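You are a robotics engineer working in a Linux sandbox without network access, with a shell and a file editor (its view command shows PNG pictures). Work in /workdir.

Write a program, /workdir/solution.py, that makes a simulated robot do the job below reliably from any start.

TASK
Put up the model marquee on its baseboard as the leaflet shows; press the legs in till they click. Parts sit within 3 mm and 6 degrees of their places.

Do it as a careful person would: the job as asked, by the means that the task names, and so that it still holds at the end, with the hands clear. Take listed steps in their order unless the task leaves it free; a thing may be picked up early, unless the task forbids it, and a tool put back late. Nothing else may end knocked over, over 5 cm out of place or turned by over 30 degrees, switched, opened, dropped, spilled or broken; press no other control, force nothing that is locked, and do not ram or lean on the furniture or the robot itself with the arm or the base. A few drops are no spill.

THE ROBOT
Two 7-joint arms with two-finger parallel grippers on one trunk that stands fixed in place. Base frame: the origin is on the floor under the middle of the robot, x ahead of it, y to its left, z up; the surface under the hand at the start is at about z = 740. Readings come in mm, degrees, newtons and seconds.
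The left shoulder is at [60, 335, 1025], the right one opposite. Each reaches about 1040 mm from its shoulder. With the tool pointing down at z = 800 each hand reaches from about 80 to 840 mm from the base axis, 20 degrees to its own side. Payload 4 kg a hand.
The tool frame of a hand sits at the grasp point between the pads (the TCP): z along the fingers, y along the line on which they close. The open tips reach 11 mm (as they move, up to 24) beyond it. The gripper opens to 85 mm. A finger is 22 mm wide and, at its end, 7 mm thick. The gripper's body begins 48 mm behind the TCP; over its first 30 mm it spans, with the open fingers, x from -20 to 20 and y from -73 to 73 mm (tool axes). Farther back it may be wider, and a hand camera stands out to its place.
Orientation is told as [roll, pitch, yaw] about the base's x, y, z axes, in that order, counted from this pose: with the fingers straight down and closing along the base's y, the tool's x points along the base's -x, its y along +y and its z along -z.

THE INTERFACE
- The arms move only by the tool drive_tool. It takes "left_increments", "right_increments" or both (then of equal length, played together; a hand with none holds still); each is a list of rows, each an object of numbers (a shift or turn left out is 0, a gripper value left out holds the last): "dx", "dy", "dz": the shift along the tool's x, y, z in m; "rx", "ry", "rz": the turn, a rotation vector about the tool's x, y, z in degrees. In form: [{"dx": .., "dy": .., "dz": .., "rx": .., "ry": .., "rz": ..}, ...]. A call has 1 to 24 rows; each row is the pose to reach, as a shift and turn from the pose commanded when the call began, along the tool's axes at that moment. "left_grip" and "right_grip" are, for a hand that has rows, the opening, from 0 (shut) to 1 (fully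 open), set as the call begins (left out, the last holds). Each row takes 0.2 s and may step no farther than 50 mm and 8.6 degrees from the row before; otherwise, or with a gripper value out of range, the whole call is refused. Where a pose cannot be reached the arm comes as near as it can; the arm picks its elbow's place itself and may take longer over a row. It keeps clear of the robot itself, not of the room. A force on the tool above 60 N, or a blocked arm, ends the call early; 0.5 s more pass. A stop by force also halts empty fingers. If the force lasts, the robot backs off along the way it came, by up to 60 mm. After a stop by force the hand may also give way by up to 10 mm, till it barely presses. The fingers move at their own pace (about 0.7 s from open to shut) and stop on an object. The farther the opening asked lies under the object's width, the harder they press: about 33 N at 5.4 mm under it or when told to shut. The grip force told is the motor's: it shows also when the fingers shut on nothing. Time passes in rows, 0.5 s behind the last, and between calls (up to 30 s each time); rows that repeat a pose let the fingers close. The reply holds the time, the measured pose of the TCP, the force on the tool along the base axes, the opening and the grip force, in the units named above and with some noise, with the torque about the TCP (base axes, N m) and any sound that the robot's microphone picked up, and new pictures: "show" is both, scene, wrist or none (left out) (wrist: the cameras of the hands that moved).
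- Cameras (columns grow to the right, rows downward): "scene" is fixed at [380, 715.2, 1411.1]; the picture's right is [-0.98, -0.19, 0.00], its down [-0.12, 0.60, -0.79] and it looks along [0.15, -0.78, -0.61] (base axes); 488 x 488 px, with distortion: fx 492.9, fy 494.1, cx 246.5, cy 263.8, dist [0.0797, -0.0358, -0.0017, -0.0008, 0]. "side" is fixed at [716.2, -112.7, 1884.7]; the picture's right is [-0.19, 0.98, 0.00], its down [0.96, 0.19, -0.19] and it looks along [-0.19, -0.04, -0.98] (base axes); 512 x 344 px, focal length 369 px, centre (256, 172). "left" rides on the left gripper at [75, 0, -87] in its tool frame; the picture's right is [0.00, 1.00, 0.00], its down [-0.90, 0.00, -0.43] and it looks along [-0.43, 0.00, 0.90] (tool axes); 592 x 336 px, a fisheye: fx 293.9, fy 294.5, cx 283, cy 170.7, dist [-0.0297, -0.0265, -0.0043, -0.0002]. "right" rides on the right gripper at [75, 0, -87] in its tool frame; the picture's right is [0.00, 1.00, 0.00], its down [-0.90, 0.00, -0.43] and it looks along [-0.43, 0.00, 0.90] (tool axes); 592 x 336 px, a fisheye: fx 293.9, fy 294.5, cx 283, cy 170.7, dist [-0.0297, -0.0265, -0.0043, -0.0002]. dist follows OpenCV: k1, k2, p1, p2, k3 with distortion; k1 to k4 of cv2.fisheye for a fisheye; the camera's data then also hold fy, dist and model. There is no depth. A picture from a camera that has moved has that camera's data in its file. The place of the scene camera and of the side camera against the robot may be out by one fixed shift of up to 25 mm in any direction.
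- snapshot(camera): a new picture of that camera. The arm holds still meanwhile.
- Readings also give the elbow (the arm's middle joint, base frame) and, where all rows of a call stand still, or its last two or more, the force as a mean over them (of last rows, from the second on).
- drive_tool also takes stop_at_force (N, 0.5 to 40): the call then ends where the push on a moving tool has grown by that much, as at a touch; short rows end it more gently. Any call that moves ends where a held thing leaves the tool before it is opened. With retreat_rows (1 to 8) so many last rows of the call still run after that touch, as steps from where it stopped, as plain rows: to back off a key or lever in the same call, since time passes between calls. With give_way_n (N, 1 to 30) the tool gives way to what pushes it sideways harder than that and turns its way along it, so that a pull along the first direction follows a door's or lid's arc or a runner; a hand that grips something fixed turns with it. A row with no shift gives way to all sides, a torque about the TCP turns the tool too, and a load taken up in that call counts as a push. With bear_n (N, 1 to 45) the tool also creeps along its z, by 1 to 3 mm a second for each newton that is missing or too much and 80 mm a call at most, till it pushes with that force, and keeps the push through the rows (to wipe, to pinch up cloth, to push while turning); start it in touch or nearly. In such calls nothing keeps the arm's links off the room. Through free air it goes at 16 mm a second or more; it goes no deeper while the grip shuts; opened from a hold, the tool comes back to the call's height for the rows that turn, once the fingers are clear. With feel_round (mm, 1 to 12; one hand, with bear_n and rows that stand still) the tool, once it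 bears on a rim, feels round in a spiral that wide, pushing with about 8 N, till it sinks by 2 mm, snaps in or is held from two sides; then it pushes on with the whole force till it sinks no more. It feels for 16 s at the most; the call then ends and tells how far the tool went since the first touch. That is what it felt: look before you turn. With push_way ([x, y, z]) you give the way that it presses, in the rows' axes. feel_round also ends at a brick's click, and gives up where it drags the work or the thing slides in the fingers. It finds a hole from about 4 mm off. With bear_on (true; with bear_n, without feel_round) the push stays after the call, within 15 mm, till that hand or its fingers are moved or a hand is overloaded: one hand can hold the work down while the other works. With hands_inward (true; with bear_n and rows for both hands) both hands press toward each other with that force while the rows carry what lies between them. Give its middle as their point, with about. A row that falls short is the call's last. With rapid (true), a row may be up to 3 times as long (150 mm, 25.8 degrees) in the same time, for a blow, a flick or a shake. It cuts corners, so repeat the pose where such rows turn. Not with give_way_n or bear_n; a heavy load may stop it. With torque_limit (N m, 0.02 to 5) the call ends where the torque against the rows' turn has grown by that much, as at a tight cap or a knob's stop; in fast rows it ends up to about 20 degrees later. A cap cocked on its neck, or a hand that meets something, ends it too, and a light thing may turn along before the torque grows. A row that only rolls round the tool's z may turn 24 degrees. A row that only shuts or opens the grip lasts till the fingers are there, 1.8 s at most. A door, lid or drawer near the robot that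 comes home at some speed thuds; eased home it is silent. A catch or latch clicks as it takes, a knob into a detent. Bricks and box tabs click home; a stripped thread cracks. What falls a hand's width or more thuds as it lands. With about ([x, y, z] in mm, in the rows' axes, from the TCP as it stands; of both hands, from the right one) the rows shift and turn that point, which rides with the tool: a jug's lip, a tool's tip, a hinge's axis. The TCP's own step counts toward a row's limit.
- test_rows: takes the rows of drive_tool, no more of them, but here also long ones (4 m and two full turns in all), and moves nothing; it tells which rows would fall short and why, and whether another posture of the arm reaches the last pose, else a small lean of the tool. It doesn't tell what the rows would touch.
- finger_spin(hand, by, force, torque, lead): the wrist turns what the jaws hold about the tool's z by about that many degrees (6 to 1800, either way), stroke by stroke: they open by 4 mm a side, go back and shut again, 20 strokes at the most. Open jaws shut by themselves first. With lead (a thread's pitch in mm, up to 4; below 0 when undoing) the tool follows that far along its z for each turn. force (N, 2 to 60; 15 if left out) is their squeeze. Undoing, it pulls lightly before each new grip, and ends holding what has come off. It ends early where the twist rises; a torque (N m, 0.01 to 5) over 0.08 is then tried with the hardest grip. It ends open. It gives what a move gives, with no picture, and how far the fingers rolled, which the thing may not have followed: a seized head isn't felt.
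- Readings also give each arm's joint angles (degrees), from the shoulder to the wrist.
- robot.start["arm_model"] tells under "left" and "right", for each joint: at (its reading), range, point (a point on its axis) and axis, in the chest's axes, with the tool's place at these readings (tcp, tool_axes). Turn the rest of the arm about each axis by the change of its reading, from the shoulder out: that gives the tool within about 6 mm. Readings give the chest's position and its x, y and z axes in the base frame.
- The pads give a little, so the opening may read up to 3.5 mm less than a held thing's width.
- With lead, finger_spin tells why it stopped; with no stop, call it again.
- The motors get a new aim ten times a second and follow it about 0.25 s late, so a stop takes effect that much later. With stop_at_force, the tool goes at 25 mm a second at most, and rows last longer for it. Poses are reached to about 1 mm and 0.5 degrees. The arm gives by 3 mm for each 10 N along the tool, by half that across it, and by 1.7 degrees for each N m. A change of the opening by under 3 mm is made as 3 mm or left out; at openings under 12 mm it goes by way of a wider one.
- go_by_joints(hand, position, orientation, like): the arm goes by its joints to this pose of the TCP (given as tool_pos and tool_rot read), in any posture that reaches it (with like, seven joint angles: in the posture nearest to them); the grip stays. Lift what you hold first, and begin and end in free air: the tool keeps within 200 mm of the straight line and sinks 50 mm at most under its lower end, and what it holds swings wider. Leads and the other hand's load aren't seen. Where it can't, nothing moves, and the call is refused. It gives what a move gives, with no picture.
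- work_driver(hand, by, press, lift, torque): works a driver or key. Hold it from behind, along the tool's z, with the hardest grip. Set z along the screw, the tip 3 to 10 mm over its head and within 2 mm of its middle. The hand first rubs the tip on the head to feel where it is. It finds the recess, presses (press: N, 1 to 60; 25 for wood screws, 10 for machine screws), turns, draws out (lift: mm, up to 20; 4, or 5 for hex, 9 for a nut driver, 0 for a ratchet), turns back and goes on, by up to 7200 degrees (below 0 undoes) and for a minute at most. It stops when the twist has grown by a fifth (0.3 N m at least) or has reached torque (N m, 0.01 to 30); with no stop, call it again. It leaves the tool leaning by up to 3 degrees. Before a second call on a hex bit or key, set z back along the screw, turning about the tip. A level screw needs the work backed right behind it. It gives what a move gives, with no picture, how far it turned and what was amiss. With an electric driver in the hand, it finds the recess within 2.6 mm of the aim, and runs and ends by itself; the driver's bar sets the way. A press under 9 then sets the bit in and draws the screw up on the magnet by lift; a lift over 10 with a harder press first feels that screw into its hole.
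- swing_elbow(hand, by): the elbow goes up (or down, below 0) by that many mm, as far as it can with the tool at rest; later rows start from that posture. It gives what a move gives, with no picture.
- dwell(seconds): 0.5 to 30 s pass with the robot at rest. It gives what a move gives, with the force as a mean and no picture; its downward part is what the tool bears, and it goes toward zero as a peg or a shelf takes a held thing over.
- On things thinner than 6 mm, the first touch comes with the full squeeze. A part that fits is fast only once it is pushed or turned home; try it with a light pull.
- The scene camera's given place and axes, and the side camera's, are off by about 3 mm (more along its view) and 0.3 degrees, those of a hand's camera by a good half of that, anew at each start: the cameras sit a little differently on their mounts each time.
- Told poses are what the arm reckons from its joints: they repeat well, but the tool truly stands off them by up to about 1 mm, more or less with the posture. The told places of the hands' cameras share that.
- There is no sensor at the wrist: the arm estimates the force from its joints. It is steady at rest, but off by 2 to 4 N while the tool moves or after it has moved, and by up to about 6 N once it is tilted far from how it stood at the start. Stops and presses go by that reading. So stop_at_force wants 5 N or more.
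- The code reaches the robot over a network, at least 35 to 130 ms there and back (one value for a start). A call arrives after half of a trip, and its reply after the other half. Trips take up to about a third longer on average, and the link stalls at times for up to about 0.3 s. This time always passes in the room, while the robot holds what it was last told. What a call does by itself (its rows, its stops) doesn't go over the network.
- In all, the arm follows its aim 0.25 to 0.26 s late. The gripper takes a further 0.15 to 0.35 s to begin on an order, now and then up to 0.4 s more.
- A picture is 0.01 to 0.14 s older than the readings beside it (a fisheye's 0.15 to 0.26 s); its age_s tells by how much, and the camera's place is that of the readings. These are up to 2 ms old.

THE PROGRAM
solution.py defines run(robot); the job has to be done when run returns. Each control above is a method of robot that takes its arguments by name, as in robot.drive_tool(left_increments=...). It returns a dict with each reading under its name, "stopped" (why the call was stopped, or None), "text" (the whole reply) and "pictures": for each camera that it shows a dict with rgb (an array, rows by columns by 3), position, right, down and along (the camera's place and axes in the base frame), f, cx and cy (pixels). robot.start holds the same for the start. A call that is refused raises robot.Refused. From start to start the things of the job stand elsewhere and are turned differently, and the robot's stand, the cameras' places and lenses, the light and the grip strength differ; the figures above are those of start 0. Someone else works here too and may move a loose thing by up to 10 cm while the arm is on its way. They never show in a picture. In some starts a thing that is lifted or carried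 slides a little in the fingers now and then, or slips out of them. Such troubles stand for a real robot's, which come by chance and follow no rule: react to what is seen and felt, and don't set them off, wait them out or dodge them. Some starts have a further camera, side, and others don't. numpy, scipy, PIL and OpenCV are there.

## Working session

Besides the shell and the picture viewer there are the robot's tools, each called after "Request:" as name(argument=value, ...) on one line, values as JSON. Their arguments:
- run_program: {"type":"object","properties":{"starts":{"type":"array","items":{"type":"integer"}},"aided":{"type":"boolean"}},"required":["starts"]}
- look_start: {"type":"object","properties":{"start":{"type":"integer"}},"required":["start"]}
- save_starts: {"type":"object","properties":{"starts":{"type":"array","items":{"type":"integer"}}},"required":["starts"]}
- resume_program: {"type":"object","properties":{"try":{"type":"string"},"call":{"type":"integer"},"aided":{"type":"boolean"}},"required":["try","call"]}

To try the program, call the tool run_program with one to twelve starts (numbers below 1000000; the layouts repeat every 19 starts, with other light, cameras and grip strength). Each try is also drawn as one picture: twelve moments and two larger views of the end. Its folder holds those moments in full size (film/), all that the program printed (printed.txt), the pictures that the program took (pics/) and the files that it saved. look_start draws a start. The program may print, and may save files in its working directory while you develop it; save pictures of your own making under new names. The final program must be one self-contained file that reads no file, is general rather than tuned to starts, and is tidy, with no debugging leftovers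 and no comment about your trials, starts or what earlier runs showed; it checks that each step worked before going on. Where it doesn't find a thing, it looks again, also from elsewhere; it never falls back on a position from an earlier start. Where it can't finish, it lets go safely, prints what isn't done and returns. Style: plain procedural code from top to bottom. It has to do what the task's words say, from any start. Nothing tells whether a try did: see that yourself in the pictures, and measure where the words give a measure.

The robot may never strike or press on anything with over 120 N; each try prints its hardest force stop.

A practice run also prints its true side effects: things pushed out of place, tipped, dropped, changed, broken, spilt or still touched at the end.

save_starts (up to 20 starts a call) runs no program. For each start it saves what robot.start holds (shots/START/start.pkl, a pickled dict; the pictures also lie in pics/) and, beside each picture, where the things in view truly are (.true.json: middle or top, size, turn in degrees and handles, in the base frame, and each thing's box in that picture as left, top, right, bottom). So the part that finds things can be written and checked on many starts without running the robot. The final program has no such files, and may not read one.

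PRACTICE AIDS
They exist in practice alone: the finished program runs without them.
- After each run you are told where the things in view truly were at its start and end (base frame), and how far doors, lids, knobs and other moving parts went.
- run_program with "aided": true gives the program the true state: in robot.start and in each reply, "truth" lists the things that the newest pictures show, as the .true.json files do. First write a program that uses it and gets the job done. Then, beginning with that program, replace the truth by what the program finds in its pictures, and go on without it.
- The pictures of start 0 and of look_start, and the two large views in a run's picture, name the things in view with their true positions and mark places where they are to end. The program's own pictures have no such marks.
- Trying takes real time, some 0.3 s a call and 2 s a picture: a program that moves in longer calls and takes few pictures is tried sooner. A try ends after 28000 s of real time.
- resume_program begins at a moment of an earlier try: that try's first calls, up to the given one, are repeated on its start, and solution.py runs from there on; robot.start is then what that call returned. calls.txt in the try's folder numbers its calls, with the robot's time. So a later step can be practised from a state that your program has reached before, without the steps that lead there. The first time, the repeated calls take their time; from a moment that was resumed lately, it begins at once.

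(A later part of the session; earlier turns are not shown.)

Request:
run_program(starts=[1010,1011,1012,1013,1014,1015,1016,1017,1018,1019,1020,1021])

```text
start 1010: the program ran to its end; ended at 854 s after 355 calls; force stops 0; side effects: none; picture: runs/023_start1010/film.png
truly, at the start (base frame, mm): model baseboard middle [599.0, -23.0, 757.0], turned -94.0 degrees; roof truss middle [694.0, 316.0, 792.0], turned -83.0 degrees; roof truss middle [701.0, 261.0, 792.0], turned -83.0 degrees; roof truss middle [707.0, 206.0, 792.0], turned -83.0 degrees; roof rail middle [385.0, -5.0, 760.0], turned -88.0 degrees; roof rail middle [418.0, -4.0, 760.0], turned -88.0 degrees; roof rail middle [451.0, -3.0, 760.0], turned -88.0 degrees; ball finial middle [401.0, -269.0, 755.0], turned -110.0 degrees; ball finial middle [396.0, -198.0, 755.0], turned -15.0 degrees; ball finial middle [363.0, -306.0, 755.0], turned -101.0 degrees; striped roof bay middle [737.0, -297.0, 780.0], turned 4.0 degrees; striped roof bay middle [530.0, -411.0, 780.0], turned -88.0 degrees; marquee leg middle [434.0, 300.0, 800.0], turned -73.0 degrees; marquee leg middle [449.0, 252.0, 800.0], turned -73.0 degrees; marquee leg middle [463.0, 205.0, 800.0], turned -73.0 degrees; marquee leg middle [386.0, 285.0, 800.0], turned -73.0 degrees
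truly, at the end (base frame, mm): model baseboard middle [600.0, -23.0, 757.0], turned -94.0 degrees; roof truss middle [609.0, 92.0, 895.0], turned 86.0 degrees; roof truss middle [600.0, -23.0, 895.0], turned -94.0 degrees; roof truss middle [591.0, -138.0, 895.0], turned -94.0 degrees; roof rail middle [525.0, -17.0, 880.0], turned -94.0 degrees; roof rail middle [601.0, -23.0, 920.0], turned 86.0 degrees; roof rail middle [675.0, -28.0, 880.0], turned 86.0 degrees; ball finial middle [600.0, -23.0, 940.0], turned -67.0 degrees; ball finial middle [592.0, -138.0, 940.0], turned -157.0 degrees; striped roof bay middle [596.0, -81.0, 905.0], turned 86.0 degrees; striped roof bay middle [605.0, 34.0, 905.0], turned -94.0 degrees; marquee leg middle [516.0, -132.0, 812.0], turned -94.0 degrees; marquee leg middle [683.0, 86.0, 812.0], turned -49.0 degrees; marquee leg middle [534.0, 98.0, 812.0], turned -64.0 degrees; marquee leg middle [525.0, -17.0, 812.0], turned -51.0 degrees; marquee leg middle [666.0, -143.0, 812.0], turned -110.0 degrees
Trying again, as the fingers did not get the finial.
The marquee is up.

start 1011: the program ran to its end; ended at 895 s after 360 calls; force stops 0; side effects: none; picture: runs/023_start1011/film.png
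truly, at the start (base frame, mm): model baseboard middle [680.0, -145.0, 757.0], turned -92.0 degrees; roof truss middle [695.0, 219.0, 792.0], turned -105.0 degrees; roof truss middle [681.0, 166.0, 792.0], turned -105.0 degrees; roof truss middle [667.0, 113.0, 792.0], turned -105.0 degrees; roof rail middle [438.0, -159.0, 760.0], turned -103.0 degrees; roof rail middle [470.0, -167.0, 760.0], turned -103.0 degrees; roof rail middle [502.0, -174.0, 760.0], turned -103.0 degrees; ball finial middle [711.0, -429.0, 755.0], turned 28.0 degrees; ball finial middle [409.0, -381.0, 755.0], turned -148.0 degrees; ball finial middle [475.0, -326.0, 755.0], turned -169.0 degrees; striped roof bay middle [590.0, -381.0, 780.0], turned -95.0 degrees; striped roof bay middle [567.0, -551.0, 780.0], turned -162.0 degrees; marquee leg middle [519.0, 139.0, 800.0], turned -93.0 degrees; marquee leg middle [516.0, 89.0, 800.0], turned -93.0 degrees; marquee leg middle [514.0, 39.0, 800.0], turned -93.0 degrees; marquee leg middle [469.0, 141.0, 800.0], turned -93.0 degrees
truly, at the end (base frame, mm): model baseboard middle [680.0, -145.0, 757.0], turned -92.0 degrees; roof truss middle [684.0, -30.0, 895.0], turned -92.0 degrees; roof truss middle [680.0, -145.0, 895.0], turned -92.0 degrees; roof truss middle [675.0, -260.0, 895.0], turned -92.0 degrees; roof rail middle [680.0, -145.0, 920.0], turned 88.0 degrees; roof rail middle [605.0, -142.0, 880.0], turned -93.0 degrees; roof rail middle [755.0, -149.0, 880.0], turned -92.0 degrees; ball finial middle [680.0, -146.0, 940.0], turned 45.0 degrees; ball finial middle [685.0, -30.0, 940.0], turned -66.0 degrees; ball finial middle [675.0, -259.0, 940.0], turned -136.0 degrees; striped roof bay middle [678.0, -203.0, 905.0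], turned -93.0 degrees; striped roof bay middle [683.0, -88.0, 905.0], turned -93.0 degrees; marquee leg middle [755.0, -148.0, 812.0], turned -139.0 degrees; marquee leg middle [759.0, -33.0, 812.0], turned -169.0 degrees; marquee leg middle [609.0, -27.0, 812.0], turned -106.0 degrees; marquee leg middle [750.0, -263.0, 812.0], turned 164.0 degrees
Trying again, as the board is not where it was.
The marquee is up.

start 1012: the program ran to its end; ended at 766 s after 319 calls; force stops 0; side effects: none; picture: runs/023_start1012/film.png
truly, at the start (base frame, mm): model baseboard middle [558.0, 5.0, 757.0], turned -91.0 degrees; roof truss middle [594.0, 344.0, 792.0], turned -105.0 degrees; roof truss middle [580.0, 291.0, 792.0], turned -105.0 degrees; roof truss middle [566.0, 238.0, 792.0], turned -105.0 degrees; roof rail middle [331.0, 15.0, 760.0], turned -99.0 degrees; roof rail middle [364.0, 10.0, 760.0], turned -99.0 degrees; roof rail middle [397.0, 5.0, 760.0], turned -99.0 degrees; ball finial middle [705.0, -243.0, 755.0], turned 58.0 degrees; ball finial middle [426.0, -336.0, 755.0], turned 133.0 degrees; ball finial middle [508.0, -470.0, 755.0], turned 4.0 degrees; striped roof bay middle [535.0, -226.0, 780.0], turned 87.0 degrees; striped roof bay middle [597.0, -386.0, 780.0], turned 83.0 degrees; marquee leg middle [373.0, 350.0, 800.0], turned -98.0 degrees; marquee leg middle [366.0, 300.0, 800.0], turned -98.0 degrees; marquee leg middle [359.0, 251.0, 800.0], turned -98.0 degrees; marquee leg middle [323.0, 356.0, 800.0], turned -98.0 degrees
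truly, at the end (base frame, mm): model baseboard middle [559.0, 5.0, 757.0], turned -91.0 degrees; roof truss middle [559.0, 4.0, 895.0], turned 89.0 degrees; roof truss middle [561.0, 119.0, 895.0], turned 89.0 degrees; roof truss middle [556.0, -110.0, 895.0], turned 89.0 degrees; roof rail middle [634.0, 3.0, 880.0], turned 89.0 degrees; roof rail middle [558.0, 4.0, 920.0], turned -91.0 degrees; roof rail middle [483.0, 6.0, 880.0], turned -91.0 degrees; ball finial middle [556.0, -111.0, 940.0], turned 72.0 degrees; ball finial middle [561.0, 119.0, 940.0], turned 115.0 degrees; ball finial middle [558.0, 5.0, 940.0], turned 34.0 degrees; striped roof bay middle [560.0, 62.0, 905.0], turned 89.0 degrees; striped roof bay middle [558.0, -53.0, 905.0], turned 89.0 degrees; marquee leg middle [636.0, 118.0, 812.0], turned -91.0 degrees; marquee leg middle [484.0, 6.0, 812.0], turned -105.0 degrees; marquee leg middle [634.0, 3.0, 812.0], turned -91.0 degrees; marquee leg middle [481.0, -109.0, 812.0], turned -76.0 degrees
The marquee is up.

start 1013: the program ran to its end; ended at 761 s after 334 calls; force stops 0; side effects: none; picture: runs/023_start1013/film.png
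truly, at the start (base frame, mm): model baseboard middle [563.0, -83.0, 757.0], turned -86.0 degrees; roof truss middle [545.0, 256.0, 792.0], turned -72.0 degrees; roof truss middle [562.0, 203.0, 792.0], turned -72.0 degrees; roof truss middle [579.0, 151.0, 792.0], turned -72.0 degrees; roof rail middle [309.0, -57.0, 760.0], turned -86.0 degrees; roof rail middle [342.0, -55.0, 760.0], turned -86.0 degrees; roof rail middle [375.0, -53.0, 760.0], turned -86.0 degrees; ball finial middle [317.0, -257.0, 755.0], turned 44.0 degrees; ball finial middle [396.0, -401.0, 755.0], turned 33.0 degrees; ball finial middle [395.0, -236.0, 755.0], turned 75.0 degrees; striped roof bay middle [506.0, -323.0, 780.0], turned -90.0 degrees; striped roof bay middle [447.0, -556.0, 780.0], turned 177.0 degrees; marquee leg middle [391.0, 240.0, 800.0], turned -84.0 degrees; marquee leg middle [396.0, 191.0, 800.0], turned -84.0 degrees; marquee leg middle [400.0, 141.0, 800.0], turned -84.0 degrees; marquee leg middle [341.0, 236.0, 800.0], turned -84.0 degrees
truly, at the end (base frame, mm): model baseboard middle [563.0, -83.0, 757.0], turned -86.0 degrees; roof truss middle [554.0, 32.0, 895.0], turned -85.0 degrees; roof truss middle [563.0, -83.0, 895.0], turned -86.0 degrees; roof truss middle [572.0, -197.0, 895.0], turned -85.0 degrees; roof rail middle [563.0, -83.0, 920.0], turned -86.0 degrees; roof rail middle [488.0, -88.0, 880.0], turned -86.0 degrees; roof rail middle [638.0, -76.0, 880.0], turned 95.0 degrees; ball finial middle [572.0, -197.0, 940.0], turned -145.0 degrees; ball finial middle [563.0, -82.0, 940.0], turned 23.0 degrees; ball finial middle [555.0, 32.0, 940.0], turned 65.0 degrees; striped roof bay middle [560.0, -25.0, 905.0], turned -86.0 degrees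; striped roof bay middle [568.0, -139.0, 905.0], turned -86.0 degrees; marquee leg middle [629.0, 37.0, 812.0], turned -71.0 degrees; marquee leg middle [497.0, -203.0, 812.0], turned -98.0 degrees; marquee leg middle [488.0, -89.0, 812.0], turned -99.0 degrees; marquee leg middle [479.0, 26.0, 812.0], turned -101.0 degrees
Trying again, as the bay slipped out of the fingers.
The marquee is up.

start 1014: the program ran to its end; ended at 754 s after 317 calls; force stops 0; side effects: none; picture: runs/023_start1014/film.png
truly, at the start (base frame, mm): model baseboard middle [548.0, -25.0, 757.0], turned -87.0 degrees; roof truss middle [529.0, 309.0, 792.0], turned -87.0 degrees; roof truss middle [531.0, 254.0, 792.0], turned -87.0 degrees; roof truss middle [534.0, 200.0, 792.0], turned -87.0 degrees; roof rail middle [334.0, -56.0, 760.0], turned -94.0 degrees; roof rail middle [367.0, -59.0, 760.0], turned -94.0 degrees; roof rail middle [400.0, -61.0, 760.0], turned -94.0 degrees; ball finial middle [363.0, -363.0, 755.0], turned -14.0 degrees; ball finial middle [347.0, -235.0, 755.0], turned 102.0 degrees; ball finial middle [333.0, -435.0, 755.0], turned -140.0 degrees; striped roof bay middle [564.0, -277.0, 780.0], turned 82.0 degrees; striped roof bay middle [658.0, -460.0, 780.0], turned -82.0 degrees; marquee leg middle [362.0, 222.0, 800.0], turned -89.0 degrees; marquee leg middle [363.0, 172.0, 800.0], turned -89.0 degrees; marquee leg middle [364.0, 122.0, 800.0], turned -89.0 degrees; marquee leg middle [312.0, 221.0, 800.0], turned -89.0 degrees
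truly, at the end (base frame, mm): model baseboard middle [548.0, -25.0, 757.0], turned -87.0 degrees; roof truss middle [543.0, 89.0, 895.0], turned -87.0 degrees; roof truss middle [549.0, -26.0, 895.0], turned -87.0 degrees; roof truss middle [555.0, -140.0, 895.0], turned -87.0 degrees; roof rail middle [624.0, -22.0, 880.0], turned 93.0 degrees; roof rail middle [474.0, -30.0, 880.0], turned -87.0 degrees; roof rail middle [549.0, -26.0, 920.0], turned 93.0 degrees; ball finial middle [549.0, -26.0, 940.0], turned 112.0 degrees; ball finial middle [544.0, 90.0, 940.0], turned 48.0 degrees; ball finial middle [555.0, -140.0, 940.0], turned -139.0 degrees; striped roof bay middle [547.0, 32.0, 905.0], turned 93.0 degrees; striped roof bay middle [553.0, -83.0, 905.0], turned -87.0 degrees; marquee leg middle [618.0, 93.0, 812.0], turned -75.0 degrees; marquee leg middle [629.0, -137.0, 812.0], turned -132.0 degrees; marquee leg middle [468.0, 86.0, 812.0], turned -102.0 degrees; marquee leg middle [473.0, -29.0, 812.0], turned -102.0 degrees
The marquee is up.

start 1015: the program ran to its end; ended at 834 s after 323 calls; force stops 0; side effects: none; picture: runs/023_start1015/film.png
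truly, at the start (base frame, mm): model baseboard middle [684.0, -46.0, 757.0], turned -79.0 degrees; roof truss middle [638.0, 318.0, 792.0], turned -81.0 degrees; roof truss middle [647.0, 263.0, 792.0], turned -81.0 degrees; roof truss middle [656.0, 209.0, 792.0], turned -81.0 degrees; roof rail middle [456.0, -15.0, 760.0], turned -89.0 degrees; roof rail middle [489.0, -14.0, 760.0], turned -89.0 degrees; roof rail middle [522.0, -14.0, 760.0], turned -89.0 degrees; ball finial middle [816.0, -250.0, 755.0], turned -180.0 degrees; ball finial middle [423.0, -215.0, 755.0], turned -94.0 degrees; ball finial middle [651.0, -413.0, 755.0], turned 60.0 degrees; striped roof bay middle [635.0, -285.0, 780.0], turned -90.0 degrees; striped roof bay middle [534.0, -498.0, 780.0], turned 7.0 degrees; marquee leg middle [483.0, 288.0, 800.0], turned -101.0 degrees; marquee leg middle [474.0, 239.0, 800.0], turned -101.0 degrees; marquee leg middle [465.0, 190.0, 800.0], turned -101.0 degrees; marquee leg middle [434.0, 298.0, 800.0], turned -101.0 degrees
truly, at the end (base frame, mm): model baseboard middle [684.0, -47.0, 757.0], turned -79.0 degrees; roof truss middle [661.0, 66.0, 895.0], turned -79.0 degrees; roof truss middle [683.0, -47.0, 895.0], turned -79.0 degrees; roof truss middle [706.0, -159.0, 895.0], turned -79.0 degrees; roof rail middle [757.0, -32.0, 880.0], turned -79.0 degrees; roof rail middle [609.0, -61.0, 880.0], turned -79.0 degrees; roof rail middle [683.0, -47.0, 920.0], turned 101.0 degrees; ball finial middle [661.0, 67.0, 940.0], turned -135.0 degrees; ball finial middle [706.0, -159.0, 940.0], turned 170.0 degrees; ball finial middle [683.0, -47.0, 940.0], turned 140.0 degrees; striped roof bay middle [672.0, 11.0, 905.0], turned -79.0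 degrees; striped roof bay middle [694.0, -102.0, 905.0], turned -79.0 degrees; marquee leg middle [633.0, -174.0, 812.0], turned -77.0 degrees; marquee leg middle [780.0, -145.0, 812.0], turned -156.0 degrees; marquee leg middle [757.0, -32.0, 812.0], turned -180.0 degrees; marquee leg middle [610.0, -61.0, 812.0], turned -97.0 degrees
The marquee is up.

start 1016: the program ran to its end; ended at 787 s after 333 calls; force stops 0; side effects: none; picture: runs/023_start1016/film.png
truly, at the start (base frame, mm): model baseboard middle [646.0, -142.0, 757.0], turned -89.0 degrees; roof truss middle [705.0, 206.0, 792.0], turned -70.0 degrees; roof truss middle [724.0, 155.0, 792.0], turned -70.0 degrees; roof truss middle [743.0, 103.0, 792.0], turned -70.0 degrees; roof rail middle [419.0, -179.0, 760.0], turned -89.0 degrees; roof rail middle [452.0, -178.0, 760.0], turned -89.0 degrees; roof rail middle [485.0, -178.0, 760.0], turned -89.0 degrees; ball finial middle [407.0, -381.0, 755.0], turned -111.0 degrees; ball finial middle [451.0, -458.0, 755.0], turned -17.0 degrees; ball finial middle [503.0, -503.0, 755.0], turned 38.0 degrees; striped roof bay middle [572.0, -376.0, 780.0], turned -90.0 degrees; striped roof bay middle [643.0, -535.0, 780.0], turned 130.0 degrees; marquee leg middle [478.0, 119.0, 800.0], turned -91.0 degrees; marquee leg middle [477.0, 69.0, 800.0], turned -91.0 degrees; marquee leg middle [476.0, 19.0, 800.0], turned -91.0 degrees; marquee leg middle [428.0, 120.0, 800.0], turned -91.0 degrees
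truly, at the end (base frame, mm): model baseboard middle [646.0, -142.0, 757.0], turned -89.0 degrees; roof truss middle [645.0, -26.0, 895.0], turned -89.0 degrees; roof truss middle [647.0, -141.0, 895.0], turned -89.0 degrees; roof truss middle [648.0, -256.0, 895.0], turned -89.0 degrees; roof rail middle [722.0, -140.0, 880.0], turned 91.0 degrees; roof rail middle [647.0, -141.0, 920.0], turned 91.0 degrees; roof rail middle [572.0, -142.0, 880.0], turned -89.0 degrees; ball finial middle [649.0, -256.0, 940.0], turned -141.0 degrees; ball finial middle [646.0, -26.0, 940.0], turned -49.0 degrees; ball finial middle [647.0, -141.0, 940.0], turned 53.0 degrees; striped roof bay middle [646.0, -84.0, 905.0], turned -89.0 degrees; striped roof bay middle [648.0, -199.0, 905.0], turned 91.0 degrees; marquee leg middle [573.0, -257.0, 812.0], turned -116.0 degrees; marquee leg middle [571.0, -142.0, 812.0], turned -100.0 degrees; marquee leg middle [570.0, -27.0, 812.0], turned -101.0 degrees; marquee leg middle [720.0, -26.0, 812.0], turned -44.0 degrees
Trying again, as the truss slipped out of the fingers.
The marquee is up.

start 1017: the program ran to its end; ended at 792 s after 319 calls; force stops 0; side effects: none; picture: runs/023_start1017/film.png
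truly, at the start (base frame, mm): model baseboard middle [625.0, -45.0, 757.0], turned 98.0 degrees; roof truss middle [627.0, 296.0, 792.0], turned -79.0 degrees; roof truss middle [637.0, 242.0, 792.0], turned -79.0 degrees; roof truss middle [647.0, 188.0, 792.0], turned -79.0 degrees; roof rail middle [381.0, -31.0, 760.0], turned -77.0 degrees; roof rail middle [413.0, -24.0, 760.0], turned -77.0 degrees; roof rail middle [445.0, -17.0, 760.0], turned -77.0 degrees; ball finial middle [407.0, -203.0, 755.0], turned 169.0 degrees; ball finial middle [348.0, -253.0, 755.0], turned -148.0 degrees; ball finial middle [380.0, -491.0, 755.0], turned 35.0 degrees; striped roof bay middle [709.0, -371.0, 780.0], turned 2.0 degrees; striped roof bay middle [564.0, -354.0, 780.0], turned 14.0 degrees; marquee leg middle [421.0, 264.0, 800.0], turned -80.0 degrees; marquee leg middle [430.0, 215.0, 800.0], turned -80.0 degrees; marquee leg middle [438.0, 166.0, 800.0], turned -80.0 degrees; marquee leg middle [372.0, 256.0, 800.0], turned -80.0 degrees
truly, at the end (base frame, mm): model baseboard middle [626.0, -45.0, 757.0], turned 98.0 degrees; roof truss middle [609.0, 68.0, 895.0], turned -82.0 degrees; roof truss middle [626.0, -45.0, 895.0], turned -82.0 degrees; roof truss middle [643.0, -159.0, 895.0], turned -82.0 degrees; roof rail middle [626.0, -45.0, 920.0], turned 99.0 degrees; roof rail middle [552.0, -56.0, 880.0], turned -82.0 degrees; roof rail middle [701.0, -34.0, 880.0], turned 98.0 degrees; ball finial middle [609.0, 68.0, 940.0], turned -164.0 degrees; ball finial middle [643.0, -159.0, 940.0], turned 164.0 degrees; ball finial middle [626.0, -45.0, 940.0], turned 43.0 degrees; striped roof bay middle [618.0, 12.0, 905.0], turned 98.0 degrees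; striped roof bay middle [635.0, -102.0, 905.0], turned 99.0 degrees; marquee leg middle [700.0, -34.0, 812.0], turned -53.0 degrees; marquee leg middle [568.0, -170.0, 812.0], turned -116.0 degrees; marquee leg middle [535.0, 58.0, 812.0], turned -90.0 degrees; marquee leg middle [683.0, 79.0, 812.0], turned -49.0 degrees
The marquee is up.

start 1018: the program ran to its end; ended at 765 s after 329 calls; force stops 0; side effects: none; picture: runs/023_start1018/film.png
truly, at the start (base frame, mm): model baseboard middle [525.0, -50.0, 757.0], turned -89.0 degrees; roof truss middle [570.0, 283.0, 792.0], turned -112.0 degrees; roof truss middle [549.0, 232.0, 792.0], turned -112.0 degrees; roof truss middle [529.0, 181.0, 792.0], turned -112.0 degrees; roof rail middle [262.0, -64.0, 760.0], turned -93.0 degrees; roof rail middle [295.0, -65.0, 760.0], turned -93.0 degrees; roof rail middle [328.0, -67.0, 760.0], turned -93.0 degrees; ball finial middle [338.0, -269.0, 755.0], turned 3.0 degrees; ball finial middle [380.0, -52.0, 755.0], turned 127.0 degrees; ball finial middle [297.0, -272.0, 755.0], turned -15.0 degrees; striped roof bay middle [465.0, -300.0, 780.0], turned 76.0 degrees; striped roof bay middle [458.0, -549.0, 780.0], turned 143.0 degrees; marquee leg middle [328.0, 232.0, 800.0], turned -93.0 degrees; marquee leg middle [326.0, 182.0, 800.0], turned -93.0 degrees; marquee leg middle [324.0, 132.0, 800.0], turned -93.0 degrees; marquee leg middle [279.0, 234.0, 800.0], turned -93.0 degrees
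truly, at the end (base frame, mm): model baseboard middle [525.0, -50.0, 757.0], turned -89.0 degrees; roof truss middle [526.0, -50.0, 895.0], turned 91.0 degrees; roof truss middle [524.0, 65.0, 895.0], turned 91.0 degrees; roof truss middle [527.0, -165.0, 895.0], turned -89.0 degrees; roof rail middle [601.0, -49.0, 880.0], turned -89.0 degrees; roof rail middle [526.0, -50.0, 920.0], turned -89.0 degrees; roof rail middle [451.0, -51.0, 880.0], turned -89.0 degrees; ball finial middle [526.0, -49.0, 940.0], turned -55.0 degrees; ball finial middle [524.0, 65.0, 940.0], turned 113.0 degrees; ball finial middle [528.0, -164.0, 940.0], turned -117.0 degrees; striped roof bay middle [525.0, 7.0, 905.0], turned 91.0 degrees; striped roof bay middle [527.0, -107.0, 905.0], turned 91.0 degrees; marquee leg middle [452.0, -166.0, 812.0], turned -119.0 degrees; marquee leg middle [600.0, -49.0, 812.0], turned -62.0 degrees; marquee leg middle [599.0, 66.0, 812.0], turned -59.0 degrees; marquee leg middle [450.0, -51.0, 812.0], turned -123.0 degrees
Trying again, as the truss slipped out of the fingers.
The marquee is up.

start 1019: the program ran to its end; ended at 755 s after 314 calls; force stops 0; side effects: none; picture: runs/023_start1019/film.png
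truly, at the start (base frame, mm): model baseboard middle [612.0, -82.0, 757.0], turned -85.0 degrees; roof truss middle [689.0, 258.0, 792.0], turned -101.0 degrees; roof truss middle [679.0, 204.0, 792.0], turned -101.0 degrees; roof truss middle [669.0, 150.0, 792.0], turned -101.0 degrees; roof rail middle [391.0, -87.0, 760.0], turned -91.0 degrees; roof rail middle [424.0, -87.0, 760.0], turned -91.0 degrees; roof rail middle [457.0, -88.0, 760.0], turned -91.0 degrees; ball finial middle [413.0, -371.0, 755.0], turned -28.0 degrees; ball finial middle [395.0, -446.0, 755.0], turned 120.0 degrees; ball finial middle [432.0, -314.0, 755.0], turned 178.0 degrees; striped roof bay middle [658.0, -334.0, 780.0], turned -97.0 degrees; striped roof bay middle [695.0, -535.0, 780.0], turned 34.0 degrees; marquee leg middle [472.0, 257.0, 800.0], turned -91.0 degrees; marquee leg middle [471.0, 207.0, 800.0], turned -91.0 degrees; marquee leg middle [471.0, 157.0, 800.0], turned -91.0 degrees; marquee leg middle [422.0, 258.0, 800.0], turned -91.0 degrees
truly, at the end (base frame, mm): model baseboard middle [612.0, -82.0, 757.0], turned -85.0 degrees; roof truss middle [603.0, 32.0, 895.0], turned 95.0 degrees; roof truss middle [612.0, -82.0, 895.0], turned -85.0 degrees; roof truss middle [622.0, -197.0, 895.0], turned -85.0 degrees; roof rail middle [613.0, -82.0, 920.0], turned 95.0 degrees; roof rail middle [538.0, -88.0, 880.0], turned -85.0 degrees; roof rail middle [688.0, -76.0, 880.0], turned -85.0 degrees; ball finial middle [622.0, -197.0, 940.0], turned -39.0 degrees; ball finial middle [604.0, 33.0, 940.0], turned 137.0 degrees; striped roof bay middle [608.0, -25.0, 905.0], turned -85.0 degrees; striped roof bay middle [618.0, -140.0, 905.0], turned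 95.0 degrees; marquee leg middle [547.0, -203.0, 812.0], turned -100.0 degrees; marquee leg middle [537.0, -88.0, 812.0], turned -86.0 degrees; marquee leg middle [687.0, -76.0, 812.0], turned -144.0 degrees; marquee leg middle [678.0, 39.0, 812.0], turned -55.0 degrees; marquee leg middle [528.0, 27.0, 812.0], turned -99.0 degrees
The marquee is up.

start 1020: the program ran to its end; ended at 857 s after 352 calls; force stops 0; side effects: none; picture: runs/023_start1020/film.png
truly, at the start (base frame, mm): model baseboard middle [509.0, -103.0, 757.0], turned -91.0 degrees; roof truss middle [592.0, 215.0, 792.0], turned -79.0 degrees; roof truss middle [603.0, 161.0, 792.0], turned -79.0 degrees; roof truss middle [614.0, 107.0, 792.0], turned -79.0 degrees; roof rail middle [272.0, -104.0, 760.0], turned -83.0 degrees; roof rail middle [305.0, -100.0, 760.0], turned -83.0 degrees; roof rail middle [338.0, -96.0, 760.0], turned -83.0 degrees; ball finial middle [331.0, -256.0, 755.0], turned 24.0 degrees; ball finial middle [352.0, -423.0, 755.0], turned -13.0 degrees; ball finial middle [352.0, -339.0, 755.0], turned 88.0 degrees; striped roof bay middle [506.0, -346.0, 780.0], turned -76.0 degrees; striped roof bay middle [473.0, -571.0, 780.0], turned -10.0 degrees; marquee leg middle [323.0, 199.0, 800.0], turned -77.0 degrees; marquee leg middle [334.0, 150.0, 800.0], turned -77.0 degrees; marquee leg middle [346.0, 102.0, 800.0], turned -77.0 degrees; marquee leg middle [274.0, 187.0, 800.0], turned -77.0 degrees
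truly, at the end (base frame, mm): model baseboard middle [510.0, -103.0, 757.0], turned -91.0 degrees; roof truss middle [511.0, 12.0, 895.0], turned -91.0 degrees; roof truss middle [509.0, -103.0, 895.0], turned -91.0 degrees; roof truss middle [508.0, -218.0, 895.0], turned -91.0 degrees; roof rail middle [510.0, -103.0, 920.0], turned -91.0 degrees; roof rail middle [434.0, -102.0, 880.0], turned -91.0 degrees; roof rail middle [584.0, -104.0, 880.0], turned -91.0 degrees; ball finial middle [511.0, 12.0, 940.0], turned -37.0 degrees; ball finial middle [510.0, -103.0, 940.0], turned -39.0 degrees; ball finial middle [508.0, -218.0, 940.0], turned 120.0 degrees; striped roof bay middle [509.0, -160.0, 905.0], turned 89.0 degrees; striped roof bay middle [511.0, -46.0, 905.0], turned 89.0 degrees; marquee leg middle [433.0, -217.0, 812.0], turned -105.0 degrees; marquee leg middle [435.0, -102.0, 812.0], turned -89.0 degrees; marquee leg middle [587.0, 11.0, 812.0], turned -45.0 degrees; marquee leg middle [583.0, -219.0, 812.0], turned -136.0 degrees
Trying again, as the fingers did not get the finial.
The marquee is up.

start 1021: the program ran to its end; ended at 742 s after 323 calls; force stops 0; side effects: none; picture: runs/023_start1021/film.png
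truly, at the start (base frame, mm): model baseboard middle [546.0, 4.0, 757.0], turned -79.0 degrees; roof truss middle [555.0, 359.0, 792.0], turned -92.0 degrees; roof truss middle [552.0, 304.0, 792.0], turned -92.0 degrees; roof truss middle [550.0, 249.0, 792.0], turned -92.0 degrees; roof rail middle [300.0, -14.0, 760.0], turned -90.0 degrees; roof rail middle [333.0, -14.0, 760.0], turned -90.0 degrees; roof rail middle [366.0, -14.0, 760.0], turned -90.0 degrees; ball finial middle [343.0, -411.0, 755.0], turned -114.0 degrees; ball finial middle [314.0, -175.0, 755.0], turned 56.0 degrees; ball finial middle [367.0, -169.0, 755.0], turned -26.0 degrees; striped roof bay middle [563.0, -238.0, 780.0], turned -84.0 degrees; striped roof bay middle [534.0, -417.0, 780.0], turned 32.0 degrees; marquee leg middle [417.0, 386.0, 800.0], turned -89.0 degrees; marquee leg middle [417.0, 336.0, 800.0], turned -89.0 degrees; marquee leg middle [418.0, 286.0, 800.0], turned -89.0 degrees; marquee leg middle [367.0, 385.0, 800.0], turned -89.0 degrees
truly, at the end (base frame, mm): model baseboard middle [546.0, 4.0, 757.0], turned -79.0 degrees; roof truss middle [546.0, 4.0, 895.0], turned 101.0 degrees; roof truss middle [523.0, 116.0, 895.0], turned 101.0 degrees; roof truss middle [569.0, -109.0, 895.0], turned -79.0 degrees; roof rail middle [473.0, -11.0, 880.0], turned -78.0 degrees; roof rail middle [546.0, 4.0, 920.0], turned -78.0 degrees; roof rail middle [620.0, 18.0, 880.0], turned 102.0 degrees; ball finial middle [569.0, -109.0, 940.0], turned -137.0 degrees; ball finial middle [547.0, 4.0, 940.0], turned 144.0 degrees; ball finial middle [523.0, 116.0, 940.0], turned -74.0 degrees; striped roof bay middle [558.0, -52.0, 905.0], turned 102.0 degrees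; striped roof bay middle [534.0, 60.0, 905.0], turned 102.0 degrees; marquee leg middle [619.0, 18.0, 812.0], turned -108.0 degrees; marquee leg middle [495.0, -124.0, 812.0], turned -124.0 degrees; marquee leg middle [597.0, 131.0, 812.0], turned -76.0 degrees; marquee leg middle [450.0, 102.0, 812.0], turned -124.0 degrees
The marquee is up.
```

```bash
cd /workdir; ls runs/023_start1010 runs/023_start1010/pics | tail -12; python3 - <<'EOF'
import glob
from PIL import Image, ImageDraw
M=Image.new('RGB',(592*3,336*4))
for k,s in enumerate(range(1010,1022)):
    F=sorted(glob.glob(f'runs/023_start{s}/pics/*.png'))
    im=Image.open(F[-3]).convert('RGB'); ImageDraw.Draw(im).text((5,5),f'{s} {F[-3].split("/")[-1]}',fill=(255,255,0)); M.paste(im,(592*(k%3),336*(k//3)))
M.save('tmp/m.png')
EOF
sed -n 1,5p runs/023_start1011/calls.txt; grep -c . runs/023_start1011/calls.txt
```

```text
384_right.json
384_right.png
390_right.json
390_right.png
392_right.json
392_right.png
394_right.json
394_right.png
396_right.json
396_right.png
398_right.json
398_right.png
1 2.6 s go_by_joints
2 4.6 s go_by_joints
3 8.7 s drive_tool
4 11.6 s drive_tool
5 11.6 s snapshot
360
```

View /workdir/tmp/m.png

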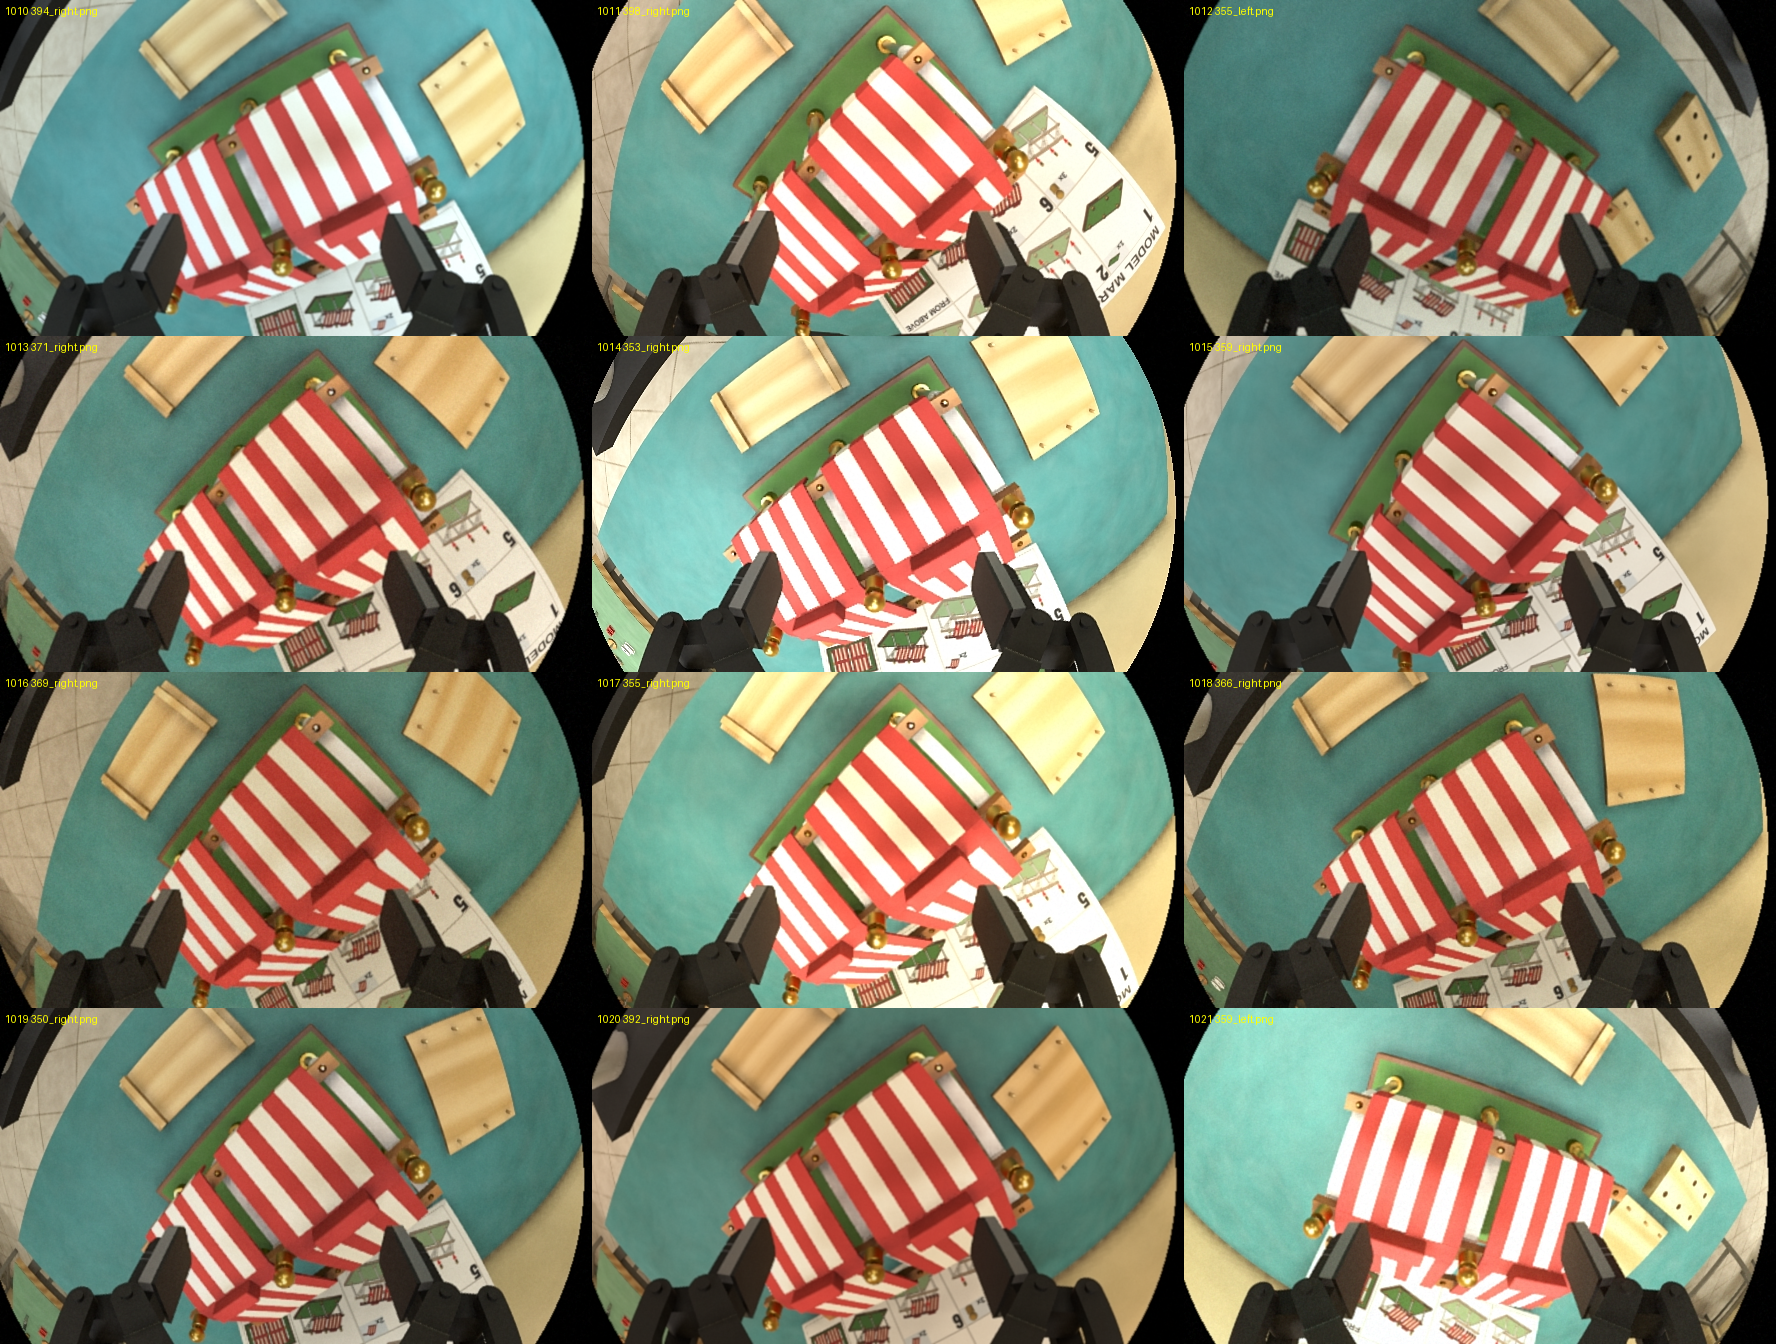

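View /workdir/runs/023_start1010/film.png

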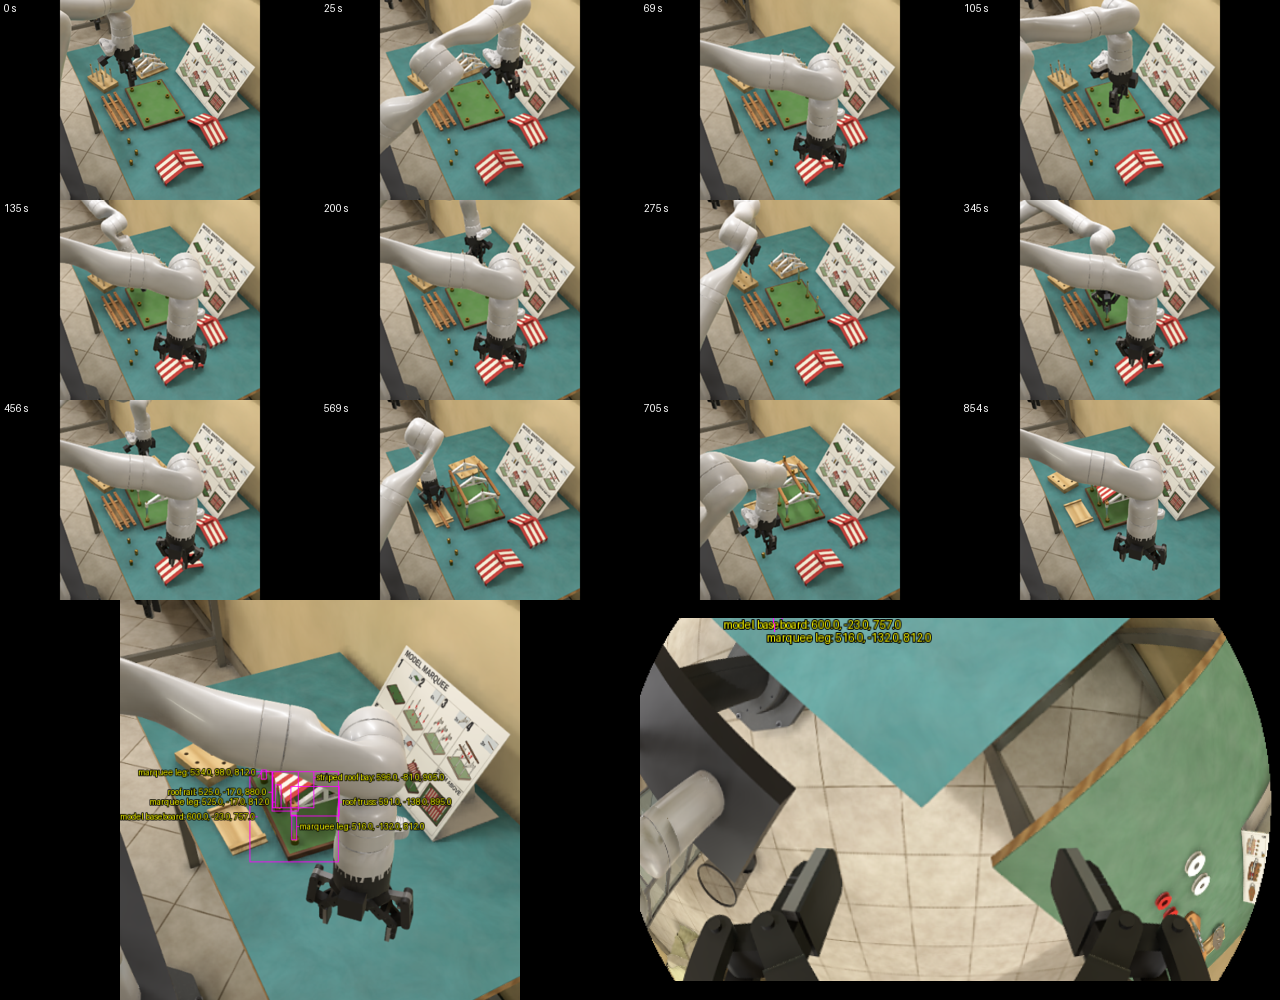

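```bash
cd /workdir; cat > dev/cs.py <<'EOF'
import glob,sys
from PIL import Image, ImageDraw
run,a,b=sys.argv[1],int(sys.argv[2]),int(sys.argv[3]); sc=float(sys.argv[4])
F=[f for f in sorted(glob.glob(f'/workdir/runs/{run}/pics/*.png')) if a<=int(f.split('/')[-1][:3])<=b]
w,h=int(592*sc),int(336*sc); n=1800//w
M=Image.new('RGB',(w*n,h*((len(F)+n-1)//n)))
for k,f in enumerate(F):
    im=Image.open(f).convert('RGB').resize((w,h)); ImageDraw.Draw(im).text((2,2),f.split('/')[-1][:5],fill=(255,255,0)); M.paste(im,(w*(k%n),h*(k//n)))
M.save(sys.argv[5])
EOF
python3 dev/cs.py 023_start1011 40 400 0.3 tmp/m.png; python3 dev/cs.py 023_start1010 255 325 0.5 tmp/m2.png;  python3 dev/cs.py 023_start1020 255 325 0.5 tmp/m3.png
```

```text
(no output)
```

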